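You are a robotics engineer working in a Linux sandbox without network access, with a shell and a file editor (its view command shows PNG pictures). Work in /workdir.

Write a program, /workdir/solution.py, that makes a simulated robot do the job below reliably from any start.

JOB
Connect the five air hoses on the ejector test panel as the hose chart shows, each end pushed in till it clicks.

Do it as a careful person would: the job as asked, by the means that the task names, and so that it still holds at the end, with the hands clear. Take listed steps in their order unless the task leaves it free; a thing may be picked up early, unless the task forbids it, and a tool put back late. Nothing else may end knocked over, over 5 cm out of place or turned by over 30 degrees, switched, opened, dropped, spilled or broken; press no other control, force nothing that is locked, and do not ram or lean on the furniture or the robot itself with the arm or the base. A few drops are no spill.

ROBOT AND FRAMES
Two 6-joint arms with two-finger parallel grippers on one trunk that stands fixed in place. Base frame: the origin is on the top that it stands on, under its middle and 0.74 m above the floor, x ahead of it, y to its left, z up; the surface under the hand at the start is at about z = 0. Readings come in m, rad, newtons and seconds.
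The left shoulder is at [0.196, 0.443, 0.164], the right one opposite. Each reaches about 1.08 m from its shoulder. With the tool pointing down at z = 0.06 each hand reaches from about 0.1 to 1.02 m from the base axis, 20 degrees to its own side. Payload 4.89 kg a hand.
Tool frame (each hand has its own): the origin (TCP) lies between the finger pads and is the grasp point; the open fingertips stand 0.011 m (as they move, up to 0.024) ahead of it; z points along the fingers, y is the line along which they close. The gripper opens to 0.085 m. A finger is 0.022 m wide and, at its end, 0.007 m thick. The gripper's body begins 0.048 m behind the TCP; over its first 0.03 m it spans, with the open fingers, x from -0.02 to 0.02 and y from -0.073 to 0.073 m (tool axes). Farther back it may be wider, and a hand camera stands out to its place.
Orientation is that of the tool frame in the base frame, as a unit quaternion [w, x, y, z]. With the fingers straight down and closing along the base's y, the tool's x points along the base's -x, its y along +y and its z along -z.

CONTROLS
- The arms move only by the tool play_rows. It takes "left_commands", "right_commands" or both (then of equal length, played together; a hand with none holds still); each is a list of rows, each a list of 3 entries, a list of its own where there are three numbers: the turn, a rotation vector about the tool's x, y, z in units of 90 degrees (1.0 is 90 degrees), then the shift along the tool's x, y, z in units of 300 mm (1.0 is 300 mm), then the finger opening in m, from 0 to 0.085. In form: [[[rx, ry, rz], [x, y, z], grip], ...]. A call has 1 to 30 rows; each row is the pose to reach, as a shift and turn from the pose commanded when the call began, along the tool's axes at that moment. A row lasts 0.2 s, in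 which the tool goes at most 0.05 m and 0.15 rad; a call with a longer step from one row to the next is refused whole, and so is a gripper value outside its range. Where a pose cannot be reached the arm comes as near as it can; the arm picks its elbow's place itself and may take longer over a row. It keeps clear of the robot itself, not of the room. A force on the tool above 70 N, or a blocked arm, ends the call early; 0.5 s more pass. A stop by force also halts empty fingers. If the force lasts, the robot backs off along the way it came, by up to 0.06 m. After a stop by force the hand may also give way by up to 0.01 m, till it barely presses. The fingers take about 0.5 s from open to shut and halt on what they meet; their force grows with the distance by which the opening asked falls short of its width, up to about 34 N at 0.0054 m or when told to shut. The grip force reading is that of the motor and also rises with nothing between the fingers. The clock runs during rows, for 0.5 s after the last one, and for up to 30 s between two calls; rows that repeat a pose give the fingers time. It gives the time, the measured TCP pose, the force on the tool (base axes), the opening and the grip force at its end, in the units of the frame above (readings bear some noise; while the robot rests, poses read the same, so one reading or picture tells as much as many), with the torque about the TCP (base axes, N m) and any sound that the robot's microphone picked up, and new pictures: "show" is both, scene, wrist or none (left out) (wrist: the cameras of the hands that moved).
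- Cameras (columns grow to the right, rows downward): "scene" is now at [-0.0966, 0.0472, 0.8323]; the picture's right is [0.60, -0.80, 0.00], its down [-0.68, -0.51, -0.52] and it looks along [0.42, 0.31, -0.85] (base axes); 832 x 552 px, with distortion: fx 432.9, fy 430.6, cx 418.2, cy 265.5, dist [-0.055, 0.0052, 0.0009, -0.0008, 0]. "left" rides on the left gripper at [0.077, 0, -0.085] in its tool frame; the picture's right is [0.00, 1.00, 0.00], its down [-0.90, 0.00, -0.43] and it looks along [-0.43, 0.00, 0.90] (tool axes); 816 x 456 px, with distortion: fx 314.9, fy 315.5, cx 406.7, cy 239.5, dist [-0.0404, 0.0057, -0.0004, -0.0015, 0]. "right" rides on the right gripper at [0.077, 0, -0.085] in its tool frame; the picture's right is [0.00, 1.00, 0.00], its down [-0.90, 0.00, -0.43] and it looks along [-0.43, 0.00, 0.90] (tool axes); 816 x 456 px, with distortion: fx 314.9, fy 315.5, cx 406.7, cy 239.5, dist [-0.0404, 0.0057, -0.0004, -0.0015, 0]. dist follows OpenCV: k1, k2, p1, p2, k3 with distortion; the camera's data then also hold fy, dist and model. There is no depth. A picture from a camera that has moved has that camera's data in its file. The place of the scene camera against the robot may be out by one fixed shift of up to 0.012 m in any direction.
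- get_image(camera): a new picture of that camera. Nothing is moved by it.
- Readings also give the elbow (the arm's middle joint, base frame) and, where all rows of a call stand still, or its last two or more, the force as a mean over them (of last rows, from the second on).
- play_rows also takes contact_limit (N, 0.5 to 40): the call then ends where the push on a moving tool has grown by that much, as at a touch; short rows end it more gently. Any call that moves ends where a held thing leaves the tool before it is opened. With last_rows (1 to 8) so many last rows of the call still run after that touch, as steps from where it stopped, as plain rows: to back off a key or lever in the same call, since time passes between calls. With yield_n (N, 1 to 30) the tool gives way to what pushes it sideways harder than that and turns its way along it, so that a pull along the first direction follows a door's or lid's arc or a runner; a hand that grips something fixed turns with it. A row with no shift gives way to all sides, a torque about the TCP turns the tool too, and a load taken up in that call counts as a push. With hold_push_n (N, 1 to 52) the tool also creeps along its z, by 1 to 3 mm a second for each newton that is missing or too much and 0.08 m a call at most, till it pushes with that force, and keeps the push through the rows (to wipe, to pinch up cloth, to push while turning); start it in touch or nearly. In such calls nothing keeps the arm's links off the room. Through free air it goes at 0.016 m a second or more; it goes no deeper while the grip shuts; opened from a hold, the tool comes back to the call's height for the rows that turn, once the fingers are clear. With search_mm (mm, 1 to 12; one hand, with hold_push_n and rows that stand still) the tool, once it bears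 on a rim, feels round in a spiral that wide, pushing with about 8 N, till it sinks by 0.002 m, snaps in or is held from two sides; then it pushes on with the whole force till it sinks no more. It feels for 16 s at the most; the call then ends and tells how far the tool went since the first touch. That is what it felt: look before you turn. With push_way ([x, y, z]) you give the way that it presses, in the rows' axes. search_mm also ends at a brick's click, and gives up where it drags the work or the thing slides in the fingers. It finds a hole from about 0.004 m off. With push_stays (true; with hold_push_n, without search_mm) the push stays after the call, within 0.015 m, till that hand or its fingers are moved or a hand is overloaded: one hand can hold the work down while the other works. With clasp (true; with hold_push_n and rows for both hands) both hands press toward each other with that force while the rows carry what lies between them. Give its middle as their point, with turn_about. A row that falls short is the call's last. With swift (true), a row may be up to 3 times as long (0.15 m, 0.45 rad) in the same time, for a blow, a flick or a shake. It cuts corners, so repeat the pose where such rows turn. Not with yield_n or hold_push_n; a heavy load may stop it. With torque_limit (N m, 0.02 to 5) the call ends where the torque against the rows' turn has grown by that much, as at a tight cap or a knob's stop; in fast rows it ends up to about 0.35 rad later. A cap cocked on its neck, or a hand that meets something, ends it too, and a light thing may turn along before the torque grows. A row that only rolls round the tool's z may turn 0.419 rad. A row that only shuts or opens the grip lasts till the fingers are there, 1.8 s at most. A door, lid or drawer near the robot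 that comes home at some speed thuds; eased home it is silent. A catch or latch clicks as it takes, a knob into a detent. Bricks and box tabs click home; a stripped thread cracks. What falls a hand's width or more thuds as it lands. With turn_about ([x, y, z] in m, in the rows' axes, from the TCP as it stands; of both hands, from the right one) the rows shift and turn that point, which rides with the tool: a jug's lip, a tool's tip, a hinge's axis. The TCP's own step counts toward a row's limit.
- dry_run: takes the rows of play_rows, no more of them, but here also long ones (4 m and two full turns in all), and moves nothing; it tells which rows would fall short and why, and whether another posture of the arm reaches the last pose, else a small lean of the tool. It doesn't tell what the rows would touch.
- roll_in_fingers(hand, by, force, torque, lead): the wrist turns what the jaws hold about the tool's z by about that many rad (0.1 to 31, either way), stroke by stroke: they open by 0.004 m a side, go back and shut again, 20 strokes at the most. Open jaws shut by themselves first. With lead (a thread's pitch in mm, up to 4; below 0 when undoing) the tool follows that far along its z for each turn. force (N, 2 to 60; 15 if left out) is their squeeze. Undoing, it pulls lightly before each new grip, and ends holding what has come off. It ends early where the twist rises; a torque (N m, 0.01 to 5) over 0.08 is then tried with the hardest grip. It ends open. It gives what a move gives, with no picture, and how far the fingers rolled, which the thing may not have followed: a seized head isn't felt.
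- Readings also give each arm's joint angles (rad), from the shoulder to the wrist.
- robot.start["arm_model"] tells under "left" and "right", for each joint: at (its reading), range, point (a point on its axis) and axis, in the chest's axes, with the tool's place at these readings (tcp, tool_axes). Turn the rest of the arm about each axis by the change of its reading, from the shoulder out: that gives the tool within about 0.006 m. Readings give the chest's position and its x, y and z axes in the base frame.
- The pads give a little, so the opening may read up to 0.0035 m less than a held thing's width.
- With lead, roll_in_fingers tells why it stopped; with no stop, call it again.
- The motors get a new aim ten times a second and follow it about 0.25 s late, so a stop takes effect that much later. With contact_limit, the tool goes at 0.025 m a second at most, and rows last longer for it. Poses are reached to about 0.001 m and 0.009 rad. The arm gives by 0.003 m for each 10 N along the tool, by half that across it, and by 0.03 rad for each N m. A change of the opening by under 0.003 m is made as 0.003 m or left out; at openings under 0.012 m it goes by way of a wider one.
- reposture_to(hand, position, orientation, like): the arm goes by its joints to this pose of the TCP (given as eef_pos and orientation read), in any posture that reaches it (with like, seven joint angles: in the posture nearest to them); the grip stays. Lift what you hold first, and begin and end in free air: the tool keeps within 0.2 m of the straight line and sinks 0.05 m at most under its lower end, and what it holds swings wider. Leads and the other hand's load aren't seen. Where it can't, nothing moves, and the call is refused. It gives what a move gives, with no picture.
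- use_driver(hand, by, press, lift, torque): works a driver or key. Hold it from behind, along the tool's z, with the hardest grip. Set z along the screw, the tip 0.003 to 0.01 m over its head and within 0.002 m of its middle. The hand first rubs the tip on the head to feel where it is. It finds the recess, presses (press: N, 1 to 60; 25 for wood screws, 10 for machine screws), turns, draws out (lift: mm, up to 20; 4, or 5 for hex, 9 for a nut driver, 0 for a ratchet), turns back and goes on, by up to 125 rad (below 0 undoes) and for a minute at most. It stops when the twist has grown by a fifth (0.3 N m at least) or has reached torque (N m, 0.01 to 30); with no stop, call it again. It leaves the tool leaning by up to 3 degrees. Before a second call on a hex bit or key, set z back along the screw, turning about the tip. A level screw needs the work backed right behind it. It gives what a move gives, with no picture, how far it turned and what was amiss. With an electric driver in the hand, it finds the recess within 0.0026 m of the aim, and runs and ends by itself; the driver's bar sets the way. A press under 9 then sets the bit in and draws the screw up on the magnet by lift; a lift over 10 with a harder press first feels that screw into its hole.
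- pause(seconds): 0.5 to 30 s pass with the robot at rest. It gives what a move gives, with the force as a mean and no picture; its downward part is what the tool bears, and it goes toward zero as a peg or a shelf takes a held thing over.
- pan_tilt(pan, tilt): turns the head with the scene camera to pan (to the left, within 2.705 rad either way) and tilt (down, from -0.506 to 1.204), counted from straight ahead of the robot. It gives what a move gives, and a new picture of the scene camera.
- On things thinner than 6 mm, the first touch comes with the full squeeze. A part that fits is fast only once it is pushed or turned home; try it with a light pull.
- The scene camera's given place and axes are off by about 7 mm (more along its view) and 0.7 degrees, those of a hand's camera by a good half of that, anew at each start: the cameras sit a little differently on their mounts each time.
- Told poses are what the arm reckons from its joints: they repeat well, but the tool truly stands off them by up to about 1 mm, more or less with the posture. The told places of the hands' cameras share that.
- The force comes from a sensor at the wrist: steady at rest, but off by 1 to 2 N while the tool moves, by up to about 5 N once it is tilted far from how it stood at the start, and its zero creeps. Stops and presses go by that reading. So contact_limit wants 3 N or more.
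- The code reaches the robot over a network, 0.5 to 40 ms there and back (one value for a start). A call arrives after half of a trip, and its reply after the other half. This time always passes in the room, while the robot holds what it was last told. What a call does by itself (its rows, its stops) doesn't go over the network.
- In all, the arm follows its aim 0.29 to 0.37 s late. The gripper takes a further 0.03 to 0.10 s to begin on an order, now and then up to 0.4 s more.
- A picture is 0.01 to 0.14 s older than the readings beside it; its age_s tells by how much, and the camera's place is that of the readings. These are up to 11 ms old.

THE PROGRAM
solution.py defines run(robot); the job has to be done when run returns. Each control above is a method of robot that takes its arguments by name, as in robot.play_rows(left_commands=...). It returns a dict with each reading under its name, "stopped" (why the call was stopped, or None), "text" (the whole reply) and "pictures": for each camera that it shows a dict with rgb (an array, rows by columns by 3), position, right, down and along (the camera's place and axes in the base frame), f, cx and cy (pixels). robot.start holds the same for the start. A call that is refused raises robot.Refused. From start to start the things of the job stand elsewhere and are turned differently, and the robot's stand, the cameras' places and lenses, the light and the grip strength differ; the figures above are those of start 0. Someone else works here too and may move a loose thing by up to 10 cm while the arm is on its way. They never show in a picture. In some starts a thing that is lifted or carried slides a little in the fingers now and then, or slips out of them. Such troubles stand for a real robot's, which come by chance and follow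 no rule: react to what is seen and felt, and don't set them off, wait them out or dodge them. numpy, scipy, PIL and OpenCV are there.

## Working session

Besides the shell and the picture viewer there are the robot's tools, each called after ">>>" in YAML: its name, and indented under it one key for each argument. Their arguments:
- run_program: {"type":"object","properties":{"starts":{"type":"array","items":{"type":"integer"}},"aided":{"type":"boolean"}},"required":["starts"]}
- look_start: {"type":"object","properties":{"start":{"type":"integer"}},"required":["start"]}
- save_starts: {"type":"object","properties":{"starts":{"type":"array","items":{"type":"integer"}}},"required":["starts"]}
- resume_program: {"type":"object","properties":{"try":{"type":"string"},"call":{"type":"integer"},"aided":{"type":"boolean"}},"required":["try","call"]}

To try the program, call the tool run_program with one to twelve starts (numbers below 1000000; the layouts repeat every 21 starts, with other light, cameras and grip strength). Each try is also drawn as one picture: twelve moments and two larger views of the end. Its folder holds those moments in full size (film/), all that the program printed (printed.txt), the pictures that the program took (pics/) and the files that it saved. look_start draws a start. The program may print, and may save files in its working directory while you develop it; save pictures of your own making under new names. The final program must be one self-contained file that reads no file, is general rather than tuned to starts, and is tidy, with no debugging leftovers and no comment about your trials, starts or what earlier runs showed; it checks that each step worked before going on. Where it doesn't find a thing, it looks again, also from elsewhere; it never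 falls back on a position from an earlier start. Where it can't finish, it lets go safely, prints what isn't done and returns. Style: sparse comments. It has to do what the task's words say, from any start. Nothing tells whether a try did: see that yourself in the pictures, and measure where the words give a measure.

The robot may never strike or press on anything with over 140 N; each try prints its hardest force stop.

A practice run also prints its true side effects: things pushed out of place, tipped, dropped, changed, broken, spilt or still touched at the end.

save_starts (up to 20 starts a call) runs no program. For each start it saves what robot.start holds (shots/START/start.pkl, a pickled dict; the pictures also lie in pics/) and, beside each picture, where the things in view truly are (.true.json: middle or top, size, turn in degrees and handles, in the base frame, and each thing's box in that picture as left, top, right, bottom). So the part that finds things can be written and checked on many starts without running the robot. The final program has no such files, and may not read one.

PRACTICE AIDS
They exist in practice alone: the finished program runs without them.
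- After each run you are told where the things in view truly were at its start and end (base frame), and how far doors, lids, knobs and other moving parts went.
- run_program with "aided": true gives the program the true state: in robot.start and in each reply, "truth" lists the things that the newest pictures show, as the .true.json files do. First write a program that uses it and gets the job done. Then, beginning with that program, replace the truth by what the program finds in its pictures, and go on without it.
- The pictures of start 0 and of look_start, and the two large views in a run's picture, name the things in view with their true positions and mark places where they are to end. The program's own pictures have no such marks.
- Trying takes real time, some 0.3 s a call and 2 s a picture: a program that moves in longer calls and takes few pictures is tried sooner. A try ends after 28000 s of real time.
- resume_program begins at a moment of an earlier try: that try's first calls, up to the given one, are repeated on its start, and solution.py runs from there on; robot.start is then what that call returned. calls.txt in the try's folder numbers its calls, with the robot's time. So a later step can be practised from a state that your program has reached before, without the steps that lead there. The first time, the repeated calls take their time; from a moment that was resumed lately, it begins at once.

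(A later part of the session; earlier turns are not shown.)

View /workdir/dev/m1.png

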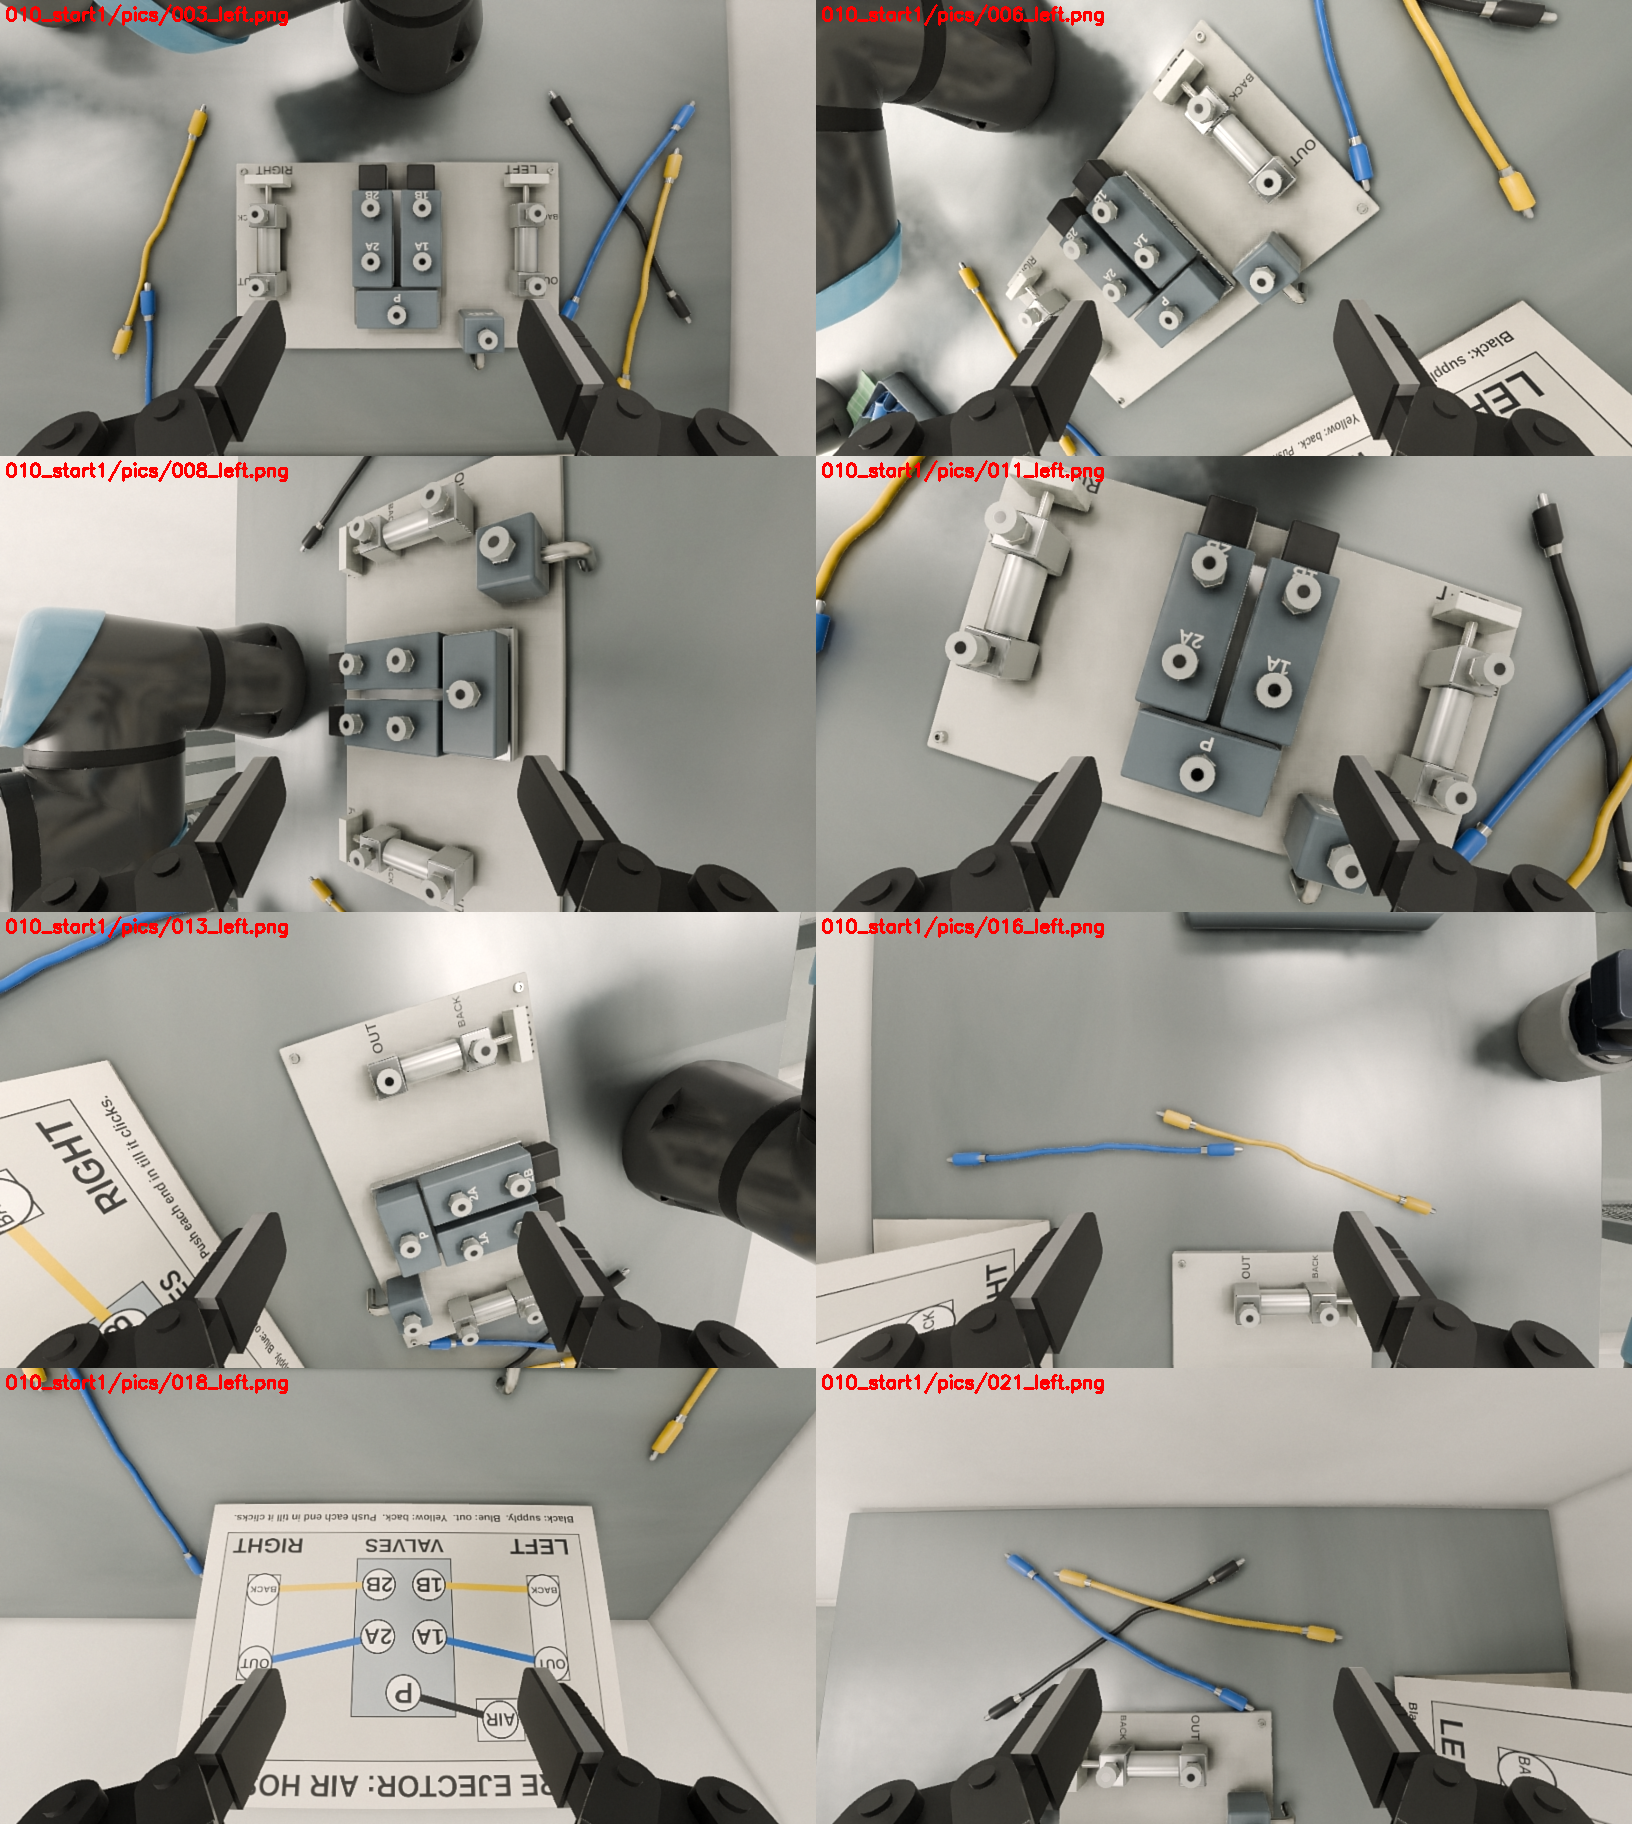

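>>> run_program:
  starts: [3,4,5,6,7,8,9,10,11]

```text
start 3: the program ran to its end; ended at 31 s after 18 calls; force stops 0; side effects: none; picture: runs/011_start3/film.png
truly, at the start (base frame, m): black hose middle [0.262, 0.686, 0.005]; black hose end middle [0.13, 0.66, 0.006], turned -79.0 degrees; black hose end middle [0.393, 0.714, 0.007], turned -81.0 degrees; blue hose middle [0.361, 0.635, 0.004]; blue hose end middle [0.227, 0.633, 0.006], turned -88.0 degrees; blue hose end middle [0.495, 0.643, 0.006], turned -88.0 degrees; yellow hose middle [0.362, 0.707, 0.004]; yellow hose end middle [0.229, 0.728, 0.006], turned -100.0 degrees; yellow hose end middle [0.495, 0.7, 0.006], turned -92.0 degrees; blue hose middle [0.285, 0.148, 0.004]; blue hose end middle [0.155, 0.18, 0.006], turned -104.0 degrees; blue hose end middle [0.418, 0.129, 0.006], turned -98.0 degrees; yellow hose middle [0.338, 0.161, 0.007]; yellow hose end middle [0.204, 0.151, 0.007], turned 90.0 degrees; yellow hose end middle [0.472, 0.166, 0.007], turned 93.0 degrees; yellow cloth middle [0.344, -0.187, 0.021], its own corners [[0.382, -0.146, 0.055], [0.292, -0.112, 0.03], [0.294, -0.246, 0.005], [0.382, -0.28, 0.014]], 29% lying open
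truly, at the end (base frame, m): black hose middle [0.262, 0.686, 0.005]; black hose end middle [0.13, 0.66, 0.006], turned -79.0 degrees; black hose end middle [0.393, 0.714, 0.007], turned -81.0 degrees; blue hose middle [0.361, 0.635, 0.004]; blue hose end middle [0.227, 0.633, 0.006], turned -88.0 degrees; blue hose end middle [0.495, 0.643, 0.006], turned -88.0 degrees; yellow hose middle [0.362, 0.707, 0.004]; yellow hose end middle [0.229, 0.728, 0.006], turned -100.0 degrees; yellow hose end middle [0.495, 0.7, 0.006], turned -92.0 degrees; blue hose middle [0.285, 0.148, 0.004]; blue hose end middle [0.155, 0.18, 0.006], turned -104.0 degrees; blue hose end middle [0.418, 0.129, 0.006], turned -98.0 degrees; yellow hose middle [0.338, 0.161, 0.007]; yellow hose end middle [0.204, 0.151, 0.007], turned 90.0 degrees; yellow hose end middle [0.472, 0.166, 0.007], turned 93.0 degrees; yellow cloth middle [0.344, -0.187, 0.021], its own corners [[0.382, -0.146, 0.055], [0.292, -0.112, 0.03], [0.294, -0.246, 0.005], [0.382, -0.28, 0.014]], 29% lying open
True
[0.372 0.405 0.   ] 0.012500000000000289
0 True [-0.609 -0.197  2.122  1.634  1.7   -1.398]
1 True [ 0.037  0.126  1.972  1.452  1.99  -1.541]
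2 True [-0.398 -0.082  2.238  1.71   1.616 -0.096]
3 True [-0.091 -0.353  2.236  1.744  1.532  1.194]
RESULT [ 0.0018 -0.0015  0.0002  0.0004 -0.007   0.0099] [3.698e-01 4.033e-01 4.000e-04] 0.0026
r True [ 0.08  -0.358  2.258  1.939  1.127  1.66 ]
chart True [-0.37  -0.438  2.208  2.108  1.445 -0.342]
l True [-0.668 -0.375  2.407  2.405  2.005 -2.323]
GRIP 28.7 0.0

start 4: the program ran to its end; ended at 32 s after 18 calls; force stops 0; side effects: none; picture: runs/011_start4/film.png
truly, at the start (base frame, m): black hose middle [0.466, 0.7, 0.004]; black hose end middle [0.339, 0.744, 0.007], turned -108.0 degrees; black hose end middle [0.595, 0.662, 0.007], turned -108.0 degrees; blue hose middle [0.3, 0.664, 0.008]; blue hose end middle [0.18, 0.725, 0.007], turned 61.0 degrees; blue hose end middle [0.421, 0.606, 0.007], turned 66.0 degrees; yellow hose middle [0.312, 0.657, 0.004]; yellow hose end middle [0.178, 0.645, 0.007], turned -83.0 degrees; yellow hose end middle [0.445, 0.67, 0.007], turned -86.0 degrees; blue hose middle [0.302, 0.126, 0.004]; blue hose end middle [0.18, 0.182, 0.006], turned -114.0 degrees; blue hose end middle [0.426, 0.075, 0.006], turned -114.0 degrees; yellow hose middle [0.403, 0.15, 0.004]; yellow hose end middle [0.281, 0.205, 0.007], turned -113.0 degrees; yellow hose end middle [0.528, 0.101, 0.007], turned -113.0 degrees; yellow cloth middle [0.344, -0.187, 0.021], its own corners [[0.382, -0.146, 0.055], [0.292, -0.112, 0.03], [0.294, -0.246, 0.005], [0.382, -0.28, 0.014]], 29% lying open
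truly, at the end (base frame, m): black hose middle [0.466, 0.7, 0.004]; black hose end middle [0.339, 0.744, 0.007], turned -108.0 degrees; black hose end middle [0.595, 0.662, 0.007], turned -108.0 degrees; blue hose middle [0.3, 0.664, 0.008]; blue hose end middle [0.18, 0.725, 0.007], turned 61.0 degrees; blue hose end middle [0.421, 0.606, 0.007], turned 66.0 degrees; yellow hose middle [0.312, 0.657, 0.004]; yellow hose end middle [0.178, 0.645, 0.007], turned -83.0 degrees; yellow hose end middle [0.445, 0.67, 0.007], turned -86.0 degrees; blue hose middle [0.302, 0.126, 0.004]; blue hose end middle [0.18, 0.182, 0.006], turned -114.0 degrees; blue hose end middle [0.426, 0.075, 0.006], turned -114.0 degrees; yellow hose middle [0.403, 0.15, 0.004]; yellow hose end middle [0.281, 0.205, 0.007], turned -113.0 degrees; yellow hose end middle [0.528, 0.101, 0.007], turned -113.0 degrees; yellow cloth middle [0.344, -0.187, 0.021], its own corners [[0.382, -0.146, 0.055], [0.292, -0.112, 0.03], [0.294, -0.246, 0.005], [0.382, -0.28, 0.014]], 29% lying open
True
[0.372 0.403 0.   ] 2.7755575615628914e-16
0 True [-0.599 -0.187  2.115  1.628  1.703 -1.391]
1 True [ 0.042  0.129  1.969  1.445  1.99  -1.531]
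2 True [-0.394 -0.087  2.241  1.712  1.614 -0.093]
3 True [-0.087 -0.356  2.239  1.744  1.532  1.192]
RESULT [-0.0009  0.0003 -0.0019  0.0041  0.0039 -0.0008] [ 3.703e-01  4.037e-01 -1.000e-04] 0.0027
r True [ 0.08  -0.356  2.26   1.943  1.129  1.66 ]
chart True [-0.368 -0.436  2.21   2.114  1.447 -0.346]
l True [-0.67  -0.374  2.407  2.409  2.005 -2.325]
GRIP 24.4 0.0

start 5: the program ran to its end; ended at 32 s after 18 calls; force stops 0; side effects: none; picture: runs/011_start5/film.png
truly, at the start (base frame, m): black hose middle [0.44, 0.693, 0.004]; black hose end middle [0.306, 0.684, 0.007], turned -86.0 degrees; black hose end middle [0.573, 0.712, 0.006], turned -82.0 degrees; blue hose middle [0.471, 0.576, 0.004]; blue hose end middle [0.337, 0.565, 0.006], turned -84.0 degrees; blue hose end middle [0.604, 0.594, 0.006], turned -84.0 degrees; yellow hose middle [0.296, 0.663, 0.009]; yellow hose end middle [0.169, 0.62, 0.006], turned -71.0 degrees; yellow hose end middle [0.419, 0.716, 0.007], turned -65.0 degrees; blue hose middle [0.252, 0.149, 0.008]; blue hose end middle [0.128, 0.201, 0.006], turned -112.0 degrees; blue hose end middle [0.378, 0.104, 0.007], turned -108.0 degrees; yellow hose middle [0.289, 0.118, 0.004]; yellow hose end middle [0.16, 0.082, 0.007], turned -74.0 degrees; yellow hose end middle [0.417, 0.158, 0.007], turned -74.0 degrees; yellow cloth middle [0.344, -0.237, 0.021], its own corners [[0.382, -0.196, 0.055], [0.292, -0.162, 0.03], [0.294, -0.296, 0.005], [0.382, -0.33, 0.014]], 29% lying open
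truly, at the end (base frame, m): black hose middle [0.44, 0.693, 0.004]; black hose end middle [0.306, 0.684, 0.007], turned -86.0 degrees; black hose end middle [0.573, 0.712, 0.006], turned -82.0 degrees; blue hose middle [0.471, 0.576, 0.004]; blue hose end middle [0.337, 0.565, 0.006], turned -84.0 degrees; blue hose end middle [0.604, 0.594, 0.006], turned -84.0 degrees; yellow hose middle [0.296, 0.663, 0.009]; yellow hose end middle [0.169, 0.62, 0.006], turned -71.0 degrees; yellow hose end middle [0.419, 0.716, 0.007], turned -65.0 degrees; blue hose middle [0.252, 0.149, 0.008]; blue hose end middle [0.128, 0.201, 0.006], turned -112.0 degrees; blue hose end middle [0.378, 0.104, 0.007], turned -108.0 degrees; yellow hose middle [0.289, 0.118, 0.004]; yellow hose end middle [0.16, 0.082, 0.007], turned -74.0 degrees; yellow hose end middle [0.417, 0.158, 0.007], turned -74.0 degrees; yellow cloth middle [0.344, -0.237, 0.021], its own corners [[0.382, -0.196, 0.055], [0.292, -0.162, 0.03], [0.294, -0.296, 0.005], [0.382, -0.33, 0.014]], 29% lying open
True
[0.369 0.35  0.   ] 2.7755575615628914e-16
0 True [-0.483 -0.223  2.14   1.602  1.667 -1.276]
1 True [ 0.152  0.169  1.915  1.395  1.92  -1.438]
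2 True [-0.264 -0.091  2.246  1.709  1.559  0.028]
3 True [ 0.073 -0.309  2.21   1.773  1.51   1.349]
RESULT [-0.0004 -0.0004  0.0007 -0.0026  0.0083 -0.0037] [0.369  0.3523 0.0008] 0.0028
r True [ 0.23  -0.272  2.22   2.056  1.14   1.824]
chart True [-0.211 -0.421  2.203  2.136  1.499 -0.197]
l True [-0.525 -0.426  2.414  2.295  2.051 -2.175]
GRIP 26.2 0.0

start 6: the program ran to its end; ended at 31 s after 18 calls; force stops 0; side effects: none; picture: runs/011_start6/film.png
truly, at the start (base frame, m): black hose middle [0.319, 0.721, 0.004]; black hose end middle [0.452, 0.708, 0.006], turned -97.0 degrees; blue hose middle [0.412, 0.641, 0.004]; blue hose end middle [0.277, 0.645, 0.006], turned -90.0 degrees; blue hose end middle [0.546, 0.643, 0.006], turned -90.0 degrees; yellow hose middle [0.478, 0.692, 0.008]; yellow hose end middle [0.344, 0.678, 0.007], turned 95.0 degrees; yellow hose end middle [0.612, 0.703, 0.007], turned 96.0 degrees; blue hose middle [0.295, 0.073, 0.004]; blue hose end middle [0.175, 0.134, 0.006], turned -115.0 degrees; blue hose end middle [0.418, 0.018, 0.006], turned -115.0 degrees; yellow hose middle [0.32, 0.167, 0.004]; yellow hose end middle [0.186, 0.179, 0.007], turned -94.0 degrees; yellow hose end middle [0.454, 0.161, 0.007], turned -94.0 degrees; hose chart middle [0.645, 0.396, 0.133], turned -90.0 degrees; yellow cloth middle [0.344, -0.187, 0.021], its own corners [[0.382, -0.146, 0.055], [0.292, -0.112, 0.03], [0.294, -0.246, 0.005], [0.382, -0.28, 0.014]], 29% lying open
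truly, at the end (base frame, m): black hose middle [0.319, 0.721, 0.004]; black hose end middle [0.185, 0.74, 0.006], turned -97.0 degrees; black hose end middle [0.452, 0.708, 0.006], turned -97.0 degrees; blue hose middle [0.412, 0.641, 0.004]; blue hose end middle [0.277, 0.645, 0.006], turned -90.0 degrees; blue hose end middle [0.546, 0.643, 0.006], turned -90.0 degrees; yellow hose middle [0.478, 0.692, 0.008]; yellow hose end middle [0.344, 0.678, 0.007], turned 95.0 degrees; yellow hose end middle [0.612, 0.703, 0.007], turned 96.0 degrees; blue hose middle [0.295, 0.073, 0.004]; blue hose end middle [0.175, 0.134, 0.006], turned -115.0 degrees; blue hose end middle [0.418, 0.018, 0.006], turned -115.0 degrees; yellow hose middle [0.32, 0.167, 0.004]; yellow hose end middle [0.186, 0.179, 0.007], turned -94.0 degrees; yellow hose end middle [0.454, 0.161, 0.007], turned -94.0 degrees; yellow cloth middle [0.344, -0.187, 0.021], its own corners [[0.382, -0.146, 0.055], [0.292, -0.112, 0.03], [0.294, -0.246, 0.005], [0.382, -0.28, 0.014]], 29% lying open
True
[0.372 0.399 0.   ] 2.7755575615628914e-16
0 True [-0.593 -0.188  2.115  1.625  1.698 -1.382]
1 True [ 0.051  0.133  1.963  1.442  1.983 -1.527]
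2 True [-0.384 -0.084  2.239  1.71   1.611 -0.082]
3 True [-0.075 -0.353  2.238  1.749  1.531  1.206]
RESULT [ 0.0046 -0.0009  0.0001  0.0007 -0.0013 -0.006 ] [0.3702 0.4025 0.0005] 0.0001
r True [ 0.082 -0.354  2.255  1.939  1.127  1.665]
chart True [-0.367 -0.436  2.204  2.103  1.447 -0.347]
l True [-0.663 -0.372  2.407  2.407  2.009 -2.318]
GRIP 28.5 0.0

start 7: the program ran to its end; ended at 33 s after 18 calls; force stops 0; side effects: none; picture: runs/011_start7/film.png
truly, at the start (base frame, m): black hose middle [0.501, 0.633, 0.004]; black hose end middle [0.371, 0.667, 0.007], turned -103.0 degrees; black hose end middle [0.632, 0.605, 0.007], turned -103.0 degrees; blue hose middle [0.303, 0.561, 0.009]; blue hose end middle [0.17, 0.547, 0.006], turned 97.0 degrees; blue hose end middle [0.437, 0.577, 0.006], turned 96.0 degrees; yellow hose middle [0.245, 0.583, 0.004]; yellow hose end middle [0.12, 0.631, 0.006], turned -109.0 degrees; yellow hose end middle [0.372, 0.54, 0.006], turned -110.0 degrees; blue hose middle [0.283, 0.038, 0.004]; blue hose end middle [0.157, 0.085, 0.006], turned -108.0 degrees; blue hose end middle [0.409, -0.008, 0.006], turned -112.0 degrees; yellow hose middle [0.411, 0.106, 0.004]; yellow hose end middle [0.279, 0.132, 0.006], turned -98.0 degrees; yellow hose end middle [0.543, 0.083, 0.006], turned -102.0 degrees; yellow cloth middle [0.344, -0.237, 0.021], its own corners [[0.382, -0.196, 0.055], [0.292, -0.162, 0.03], [0.294, -0.296, 0.005], [0.382, -0.33, 0.014]], 29% lying open
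truly, at the end (base frame, m): black hose middle [0.501, 0.633, 0.004]; black hose end middle [0.371, 0.667, 0.007], turned -103.0 degrees; black hose end middle [0.632, 0.605, 0.007], turned -103.0 degrees; blue hose middle [0.303, 0.561, 0.009]; blue hose end middle [0.17, 0.547, 0.006], turned 97.0 degrees; blue hose end middle [0.437, 0.577, 0.006], turned 96.0 degrees; yellow hose middle [0.245, 0.583, 0.004]; yellow hose end middle [0.12, 0.631, 0.006], turned -109.0 degrees; yellow hose end middle [0.372, 0.54, 0.006], turned -110.0 degrees; blue hose middle [0.283, 0.038, 0.004]; blue hose end middle [0.157, 0.085, 0.006], turned -108.0 degrees; blue hose end middle [0.409, -0.008, 0.006], turned -112.0 degrees; yellow hose middle [0.411, 0.106, 0.004]; yellow hose end middle [0.279, 0.132, 0.006], turned -98.0 degrees; yellow hose end middle [0.543, 0.083, 0.006], turned -102.0 degrees; yellow cloth middle [0.344, -0.237, 0.021], its own corners [[0.382, -0.196, 0.055], [0.292, -0.162, 0.03], [0.294, -0.296, 0.005], [0.382, -0.33, 0.014]], 29% lying open
True
[0.365 0.352 0.   ] 2.7755575615628914e-16
0 True [-0.494 -0.239  2.152  1.606  1.667 -1.288]
1 True [ 0.15   0.155  1.93   1.401  1.925 -1.443]
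2 True [-0.274 -0.101  2.253  1.703  1.562  0.014]
3 True [ 0.068 -0.321  2.218  1.77   1.511  1.353]
RESULT [-0.0013  0.0021 -0.0027 -0.0067  0.0071 -0.0046] [ 0.3688  0.3525 -0.0006] -0.0004
r True [ 0.23  -0.274  2.227  2.065  1.138  1.822]
chart True [-0.213 -0.417  2.203  2.136  1.496 -0.201]
l True [-0.522 -0.419  2.416  2.304  2.058 -2.169]
GRIP 33.5 0.0

start 8: the program ran to its end; ended at 31 s after 18 calls; force stops 0; side effects: none; picture: runs/011_start8/film.png
truly, at the start (base frame, m): black hose middle [0.398, 0.744, 0.004]; black hose end middle [0.264, 0.751, 0.007], turned -91.0 degrees; black hose end middle [0.532, 0.744, 0.007], turned -91.0 degrees; blue hose middle [0.447, 0.648, 0.004]; blue hose end middle [0.318, 0.611, 0.006], turned -72.0 degrees; blue hose end middle [0.574, 0.691, 0.006], turned -72.0 degrees; yellow hose middle [0.245, 0.607, 0.004]; yellow hose end middle [0.124, 0.549, 0.007], turned -63.0 degrees; yellow hose end middle [0.364, 0.67, 0.007], turned -63.0 degrees; blue hose middle [0.455, 0.104, 0.004]; blue hose end middle [0.322, 0.092, 0.006], turned -83.0 degrees; blue hose end middle [0.588, 0.123, 0.006], turned -83.0 degrees; yellow hose middle [0.304, 0.184, 0.004]; yellow hose end middle [0.174, 0.22, 0.007], turned -104.0 degrees; yellow hose end middle [0.434, 0.154, 0.007], turned -104.0 degrees; yellow cloth middle [0.344, -0.187, 0.021], its own corners [[0.382, -0.146, 0.055], [0.292, -0.112, 0.03], [0.294, -0.246, 0.005], [0.382, -0.28, 0.014]], 29% lying open
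truly, at the end (base frame, m): black hose middle [0.398, 0.744, 0.004]; black hose end middle [0.264, 0.751, 0.007], turned -91.0 degrees; black hose end middle [0.532, 0.744, 0.007], turned -91.0 degrees; blue hose middle [0.447, 0.648, 0.004]; blue hose end middle [0.318, 0.611, 0.006], turned -72.0 degrees; blue hose end middle [0.574, 0.691, 0.006], turned -72.0 degrees; yellow hose middle [0.245, 0.607, 0.004]; yellow hose end middle [0.124, 0.549, 0.007], turned -63.0 degrees; yellow hose end middle [0.364, 0.67, 0.007], turned -63.0 degrees; blue hose middle [0.455, 0.104, 0.004]; blue hose end middle [0.322, 0.092, 0.006], turned -83.0 degrees; blue hose end middle [0.588, 0.123, 0.006], turned -83.0 degrees; yellow hose middle [0.304, 0.184, 0.004]; yellow hose end middle [0.174, 0.22, 0.007], turned -104.0 degrees; yellow hose end middle [0.434, 0.154, 0.007], turned -104.0 degrees; yellow cloth middle [0.344, -0.187, 0.021], its own corners [[0.382, -0.146, 0.055], [0.292, -0.112, 0.03], [0.294, -0.246, 0.005], [0.382, -0.28, 0.014]], 29% lying open
True
[0.369 0.4   0.   ] -0.012499999999999734
0 True [-0.595 -0.19   2.117  1.623  1.7   -1.388]
1 True [ 0.054  0.126  1.976  1.445  1.99  -1.525]
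2 True [-0.389 -0.094  2.246  1.71   1.614 -0.091]
3 True [-0.08  -0.372  2.248  1.744  1.529  1.201]
RESULT [ 0.0007 -0.0003 -0.0098 -0.0016  0.0048 -0.0129] [ 0.3694  0.4034 -0.    ] -0.0016
r True [ 0.082 -0.358  2.257  1.932  1.129  1.658]
chart True [-0.374 -0.44   2.21   2.107  1.442 -0.354]
l True [-0.667 -0.374  2.407  2.41   2.005 -2.321]
GRIP 30.5 0.0

start 9: the program ran to its end; ended at 32 s after 18 calls; force stops 0; side effects: none; picture: runs/011_start9/film.png
truly, at the start (base frame, m): black hose middle [0.444, 0.669, 0.004]; black hose end middle [0.312, 0.648, 0.007], turned -80.0 degrees; black hose end middle [0.576, 0.696, 0.007], turned -80.0 degrees; blue hose middle [0.313, 0.617, 0.004]; blue hose end middle [0.179, 0.607, 0.006], turned -84.0 degrees; blue hose end middle [0.446, 0.634, 0.006], turned -84.0 degrees; yellow hose middle [0.338, 0.68, 0.004]; yellow hose end middle [0.203, 0.678, 0.007], turned -88.0 degrees; yellow hose end middle [0.472, 0.687, 0.007], turned -88.0 degrees; blue hose middle [0.288, 0.139, 0.004]; blue hose end middle [0.168, 0.2, 0.006], turned -115.0 degrees; blue hose end middle [0.41, 0.084, 0.006], turned -116.0 degrees; yellow hose middle [0.376, 0.212, 0.004]; yellow hose end middle [0.242, 0.212, 0.006], turned -89.0 degrees; yellow hose end middle [0.51, 0.222, 0.006], turned -86.0 degrees; yellow cloth middle [0.344, -0.187, 0.021], its own corners [[0.382, -0.146, 0.055], [0.292, -0.112, 0.03], [0.294, -0.246, 0.005], [0.382, -0.28, 0.014]], 29% lying open
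truly, at the end (base frame, m): black hose middle [0.444, 0.669, 0.004]; black hose end middle [0.312, 0.648, 0.007], turned -80.0 degrees; black hose end middle [0.576, 0.696, 0.007], turned -80.0 degrees; blue hose middle [0.313, 0.617, 0.004]; blue hose end middle [0.179, 0.607, 0.006], turned -84.0 degrees; blue hose end middle [0.446, 0.634, 0.006], turned -84.0 degrees; yellow hose middle [0.338, 0.68, 0.004]; yellow hose end middle [0.203, 0.678, 0.007], turned -88.0 degrees; yellow hose end middle [0.472, 0.687, 0.007], turned -88.0 degrees; blue hose middle [0.288, 0.139, 0.004]; blue hose end middle [0.168, 0.2, 0.006], turned -115.0 degrees; blue hose end middle [0.41, 0.084, 0.006], turned -116.0 degrees; yellow hose middle [0.376, 0.212, 0.004]; yellow hose end middle [0.242, 0.212, 0.006], turned -89.0 degrees; yellow hose end middle [0.51, 0.222, 0.006], turned -86.0 degrees; yellow cloth middle [0.344, -0.187, 0.021], its own corners [[0.382, -0.146, 0.055], [0.292, -0.112, 0.03], [0.294, -0.246, 0.005], [0.382, -0.28, 0.014]], 29% lying open
True
[0.367 0.403 0.   ] 2.7755575615628914e-16
0 True [-0.609 -0.202  2.126  1.621  1.702 -1.396]
1 True [ 0.044  0.117  1.983  1.449  1.988 -1.532]
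2 True [-0.396 -0.101  2.255  1.714  1.62  -0.098]
3 True [-0.089 -0.375  2.248  1.738  1.532  1.189]
RESULT [-0.0006  0.0032  0.0002 -0.0013  0.0025 -0.0036] [3.702e-01 4.031e-01 4.000e-04] 0.0037
r True [ 0.08  -0.358  2.258  1.939  1.124  1.662]
chart True [-0.374 -0.442  2.21   2.108  1.44  -0.351]
l True [-0.672 -0.377  2.409  2.407  2.004 -2.327]
GRIP 24.4 0.0

start 10: the program ran to its end; ended at 32 s after 18 calls; force stops 0; side effects: none; picture: runs/011_start10/film.png
truly, at the start (base frame, m): black hose middle [0.502, 0.662, 0.007]; black hose end middle [0.372, 0.63, 0.007], turned -70.0 degrees; black hose end middle [0.634, 0.69, 0.007], turned -81.0 degrees; blue hose middle [0.326, 0.672, 0.004]; blue hose end middle [0.201, 0.721, 0.006], turned -109.0 degrees; blue hose end middle [0.451, 0.624, 0.007], turned -114.0 degrees; yellow hose middle [0.327, 0.613, 0.004]; yellow hose end middle [0.2, 0.657, 0.007], turned -108.0 degrees; yellow hose end middle [0.456, 0.574, 0.007], turned -108.0 degrees; blue hose middle [0.345, 0.128, 0.004]; blue hose end middle [0.211, 0.131, 0.006], turned -90.0 degrees; blue hose end middle [0.48, 0.131, 0.006], turned -90.0 degrees; yellow hose middle [0.404, 0.166, 0.004]; yellow hose end middle [0.273, 0.195, 0.007], turned -101.0 degrees; yellow hose end middle [0.536, 0.142, 0.007], turned -101.0 degrees; yellow cloth middle [0.344, -0.187, 0.021], its own corners [[0.382, -0.146, 0.055], [0.292, -0.112, 0.03], [0.294, -0.246, 0.005], [0.382, -0.28, 0.014]], 29% lying open
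truly, at the end (base frame, m): black hose middle [0.502, 0.662, 0.007]; black hose end middle [0.372, 0.63, 0.007], turned -70.0 degrees; black hose end middle [0.634, 0.69, 0.007], turned -81.0 degrees; blue hose middle [0.326, 0.672, 0.004]; blue hose end middle [0.201, 0.721, 0.006], turned -109.0 degrees; blue hose end middle [0.451, 0.624, 0.007], turned -114.0 degrees; yellow hose middle [0.327, 0.613, 0.004]; yellow hose end middle [0.2, 0.657, 0.007], turned -108.0 degrees; yellow hose end middle [0.456, 0.574, 0.007], turned -108.0 degrees; blue hose middle [0.345, 0.128, 0.004]; blue hose end middle [0.211, 0.131, 0.006], turned -90.0 degrees; blue hose end middle [0.48, 0.131, 0.006], turned -90.0 degrees; yellow hose middle [0.404, 0.166, 0.004]; yellow hose end middle [0.273, 0.195, 0.007], turned -101.0 degrees; yellow hose end middle [0.536, 0.142, 0.007], turned -101.0 degrees; yellow cloth middle [0.344, -0.187, 0.021], its own corners [[0.382, -0.146, 0.055], [0.292, -0.112, 0.03], [0.294, -0.246, 0.005], [0.382, -0.28, 0.014]], 29% lying open
True
[0.375 0.402 0.   ] 0.012500000000000289
0 True [-0.595 -0.19   2.115  1.628  1.698 -1.389]
1 True [ 0.042  0.131  1.965  1.45   1.984 -1.534]
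2 True [-0.384 -0.079  2.232  1.71   1.613 -0.086]
3 True [-0.08  -0.339  2.225  1.744  1.532  1.201]
RESULT [ 0.0009 -0.0048  0.0017 -0.0057  0.0034  0.0063] [0.3712 0.4032 0.    ] 0.0017
r True [ 0.084 -0.356  2.257  1.941  1.127  1.663]
chart True [-0.368 -0.436  2.21   2.114  1.443 -0.347]
l True [-0.668 -0.372  2.405  2.407  2.004 -2.325]
GRIP 25.1 0.0

start 11: the program ran to its end; ended at 33 s after 18 calls; force stops 0; side effects: none; picture: runs/011_start11/film.png
truly, at the start (base frame, m): black hose middle [0.285, 0.745, 0.004]; black hose end middle [0.153, 0.766, 0.007], turned -98.0 degrees; black hose end middle [0.419, 0.729, 0.007], turned -98.0 degrees; blue hose middle [0.28, 0.666, 0.004]; blue hose end middle [0.147, 0.649, 0.006], turned -81.0 degrees; blue hose end middle [0.413, 0.689, 0.006], turned -81.0 degrees; yellow hose middle [0.338, 0.615, 0.004]; yellow hose end middle [0.206, 0.589, 0.007], turned -78.0 degrees; yellow hose end middle [0.469, 0.647, 0.007], turned -78.0 degrees; blue hose middle [0.318, 0.084, 0.004]; blue hose end middle [0.185, 0.104, 0.006], turned -97.0 degrees; blue hose end middle [0.452, 0.071, 0.006], turned -97.0 degrees; yellow hose middle [0.296, 0.184, 0.004]; yellow hose end middle [0.163, 0.206, 0.007], turned -98.0 degrees; yellow hose end middle [0.429, 0.167, 0.007], turned -98.0 degrees; yellow cloth middle [0.344, -0.187, 0.021], its own corners [[0.382, -0.146, 0.055], [0.292, -0.112, 0.03], [0.294, -0.246, 0.005], [0.382, -0.28, 0.014]], 29% lying open
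truly, at the end (base frame, m): black hose middle [0.285, 0.745, 0.004]; black hose end middle [0.153, 0.766, 0.007], turned -98.0 degrees; black hose end middle [0.419, 0.729, 0.007], turned -98.0 degrees; blue hose middle [0.28, 0.666, 0.004]; blue hose end middle [0.147, 0.649, 0.006], turned -81.0 degrees; blue hose end middle [0.413, 0.689, 0.006], turned -81.0 degrees; yellow hose middle [0.338, 0.615, 0.004]; yellow hose end middle [0.469, 0.647, 0.007], turned -78.0 degrees; blue hose middle [0.318, 0.084, 0.004]; blue hose end middle [0.185, 0.104, 0.006], turned -97.0 degrees; blue hose end middle [0.452, 0.071, 0.006], turned -97.0 degrees; yellow hose middle [0.296, 0.184, 0.004]; yellow hose end middle [0.163, 0.206, 0.007], turned -98.0 degrees; yellow hose end middle [0.429, 0.167, 0.007], turned -98.0 degrees; yellow cloth middle [0.344, -0.187, 0.021], its own corners [[0.382, -0.146, 0.055], [0.292, -0.112, 0.03], [0.294, -0.246, 0.005], [0.382, -0.28, 0.014]], 29% lying open; hose chart middle [0.643, 0.408, 0.133], turned -90.0 degrees
True
[0.372 0.404 0.   ] 2.7755575615628914e-16
0 True [-0.602 -0.187  2.114  1.628  1.703 -1.393]
1 True [ 0.04   0.126  1.974  1.452  1.991 -1.536]
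2 True [-0.398 -0.084  2.239  1.712  1.614 -0.096]
3 True [-0.093 -0.36   2.239  1.745  1.532  1.192]
RESULT [-0.0008 -0.0003  0.0044  0.0011 -0.0025 -0.0024] [ 3.702e-01  4.020e-01 -2.000e-04] 0.0011
r True [ 0.087 -0.351  2.255  1.941  1.131  1.665]
chart True [-0.368 -0.438  2.21   2.11   1.443 -0.346]
l True [-0.667 -0.374  2.407  2.407  2.007 -2.32 ]
GRIP 31.4 0.0
```

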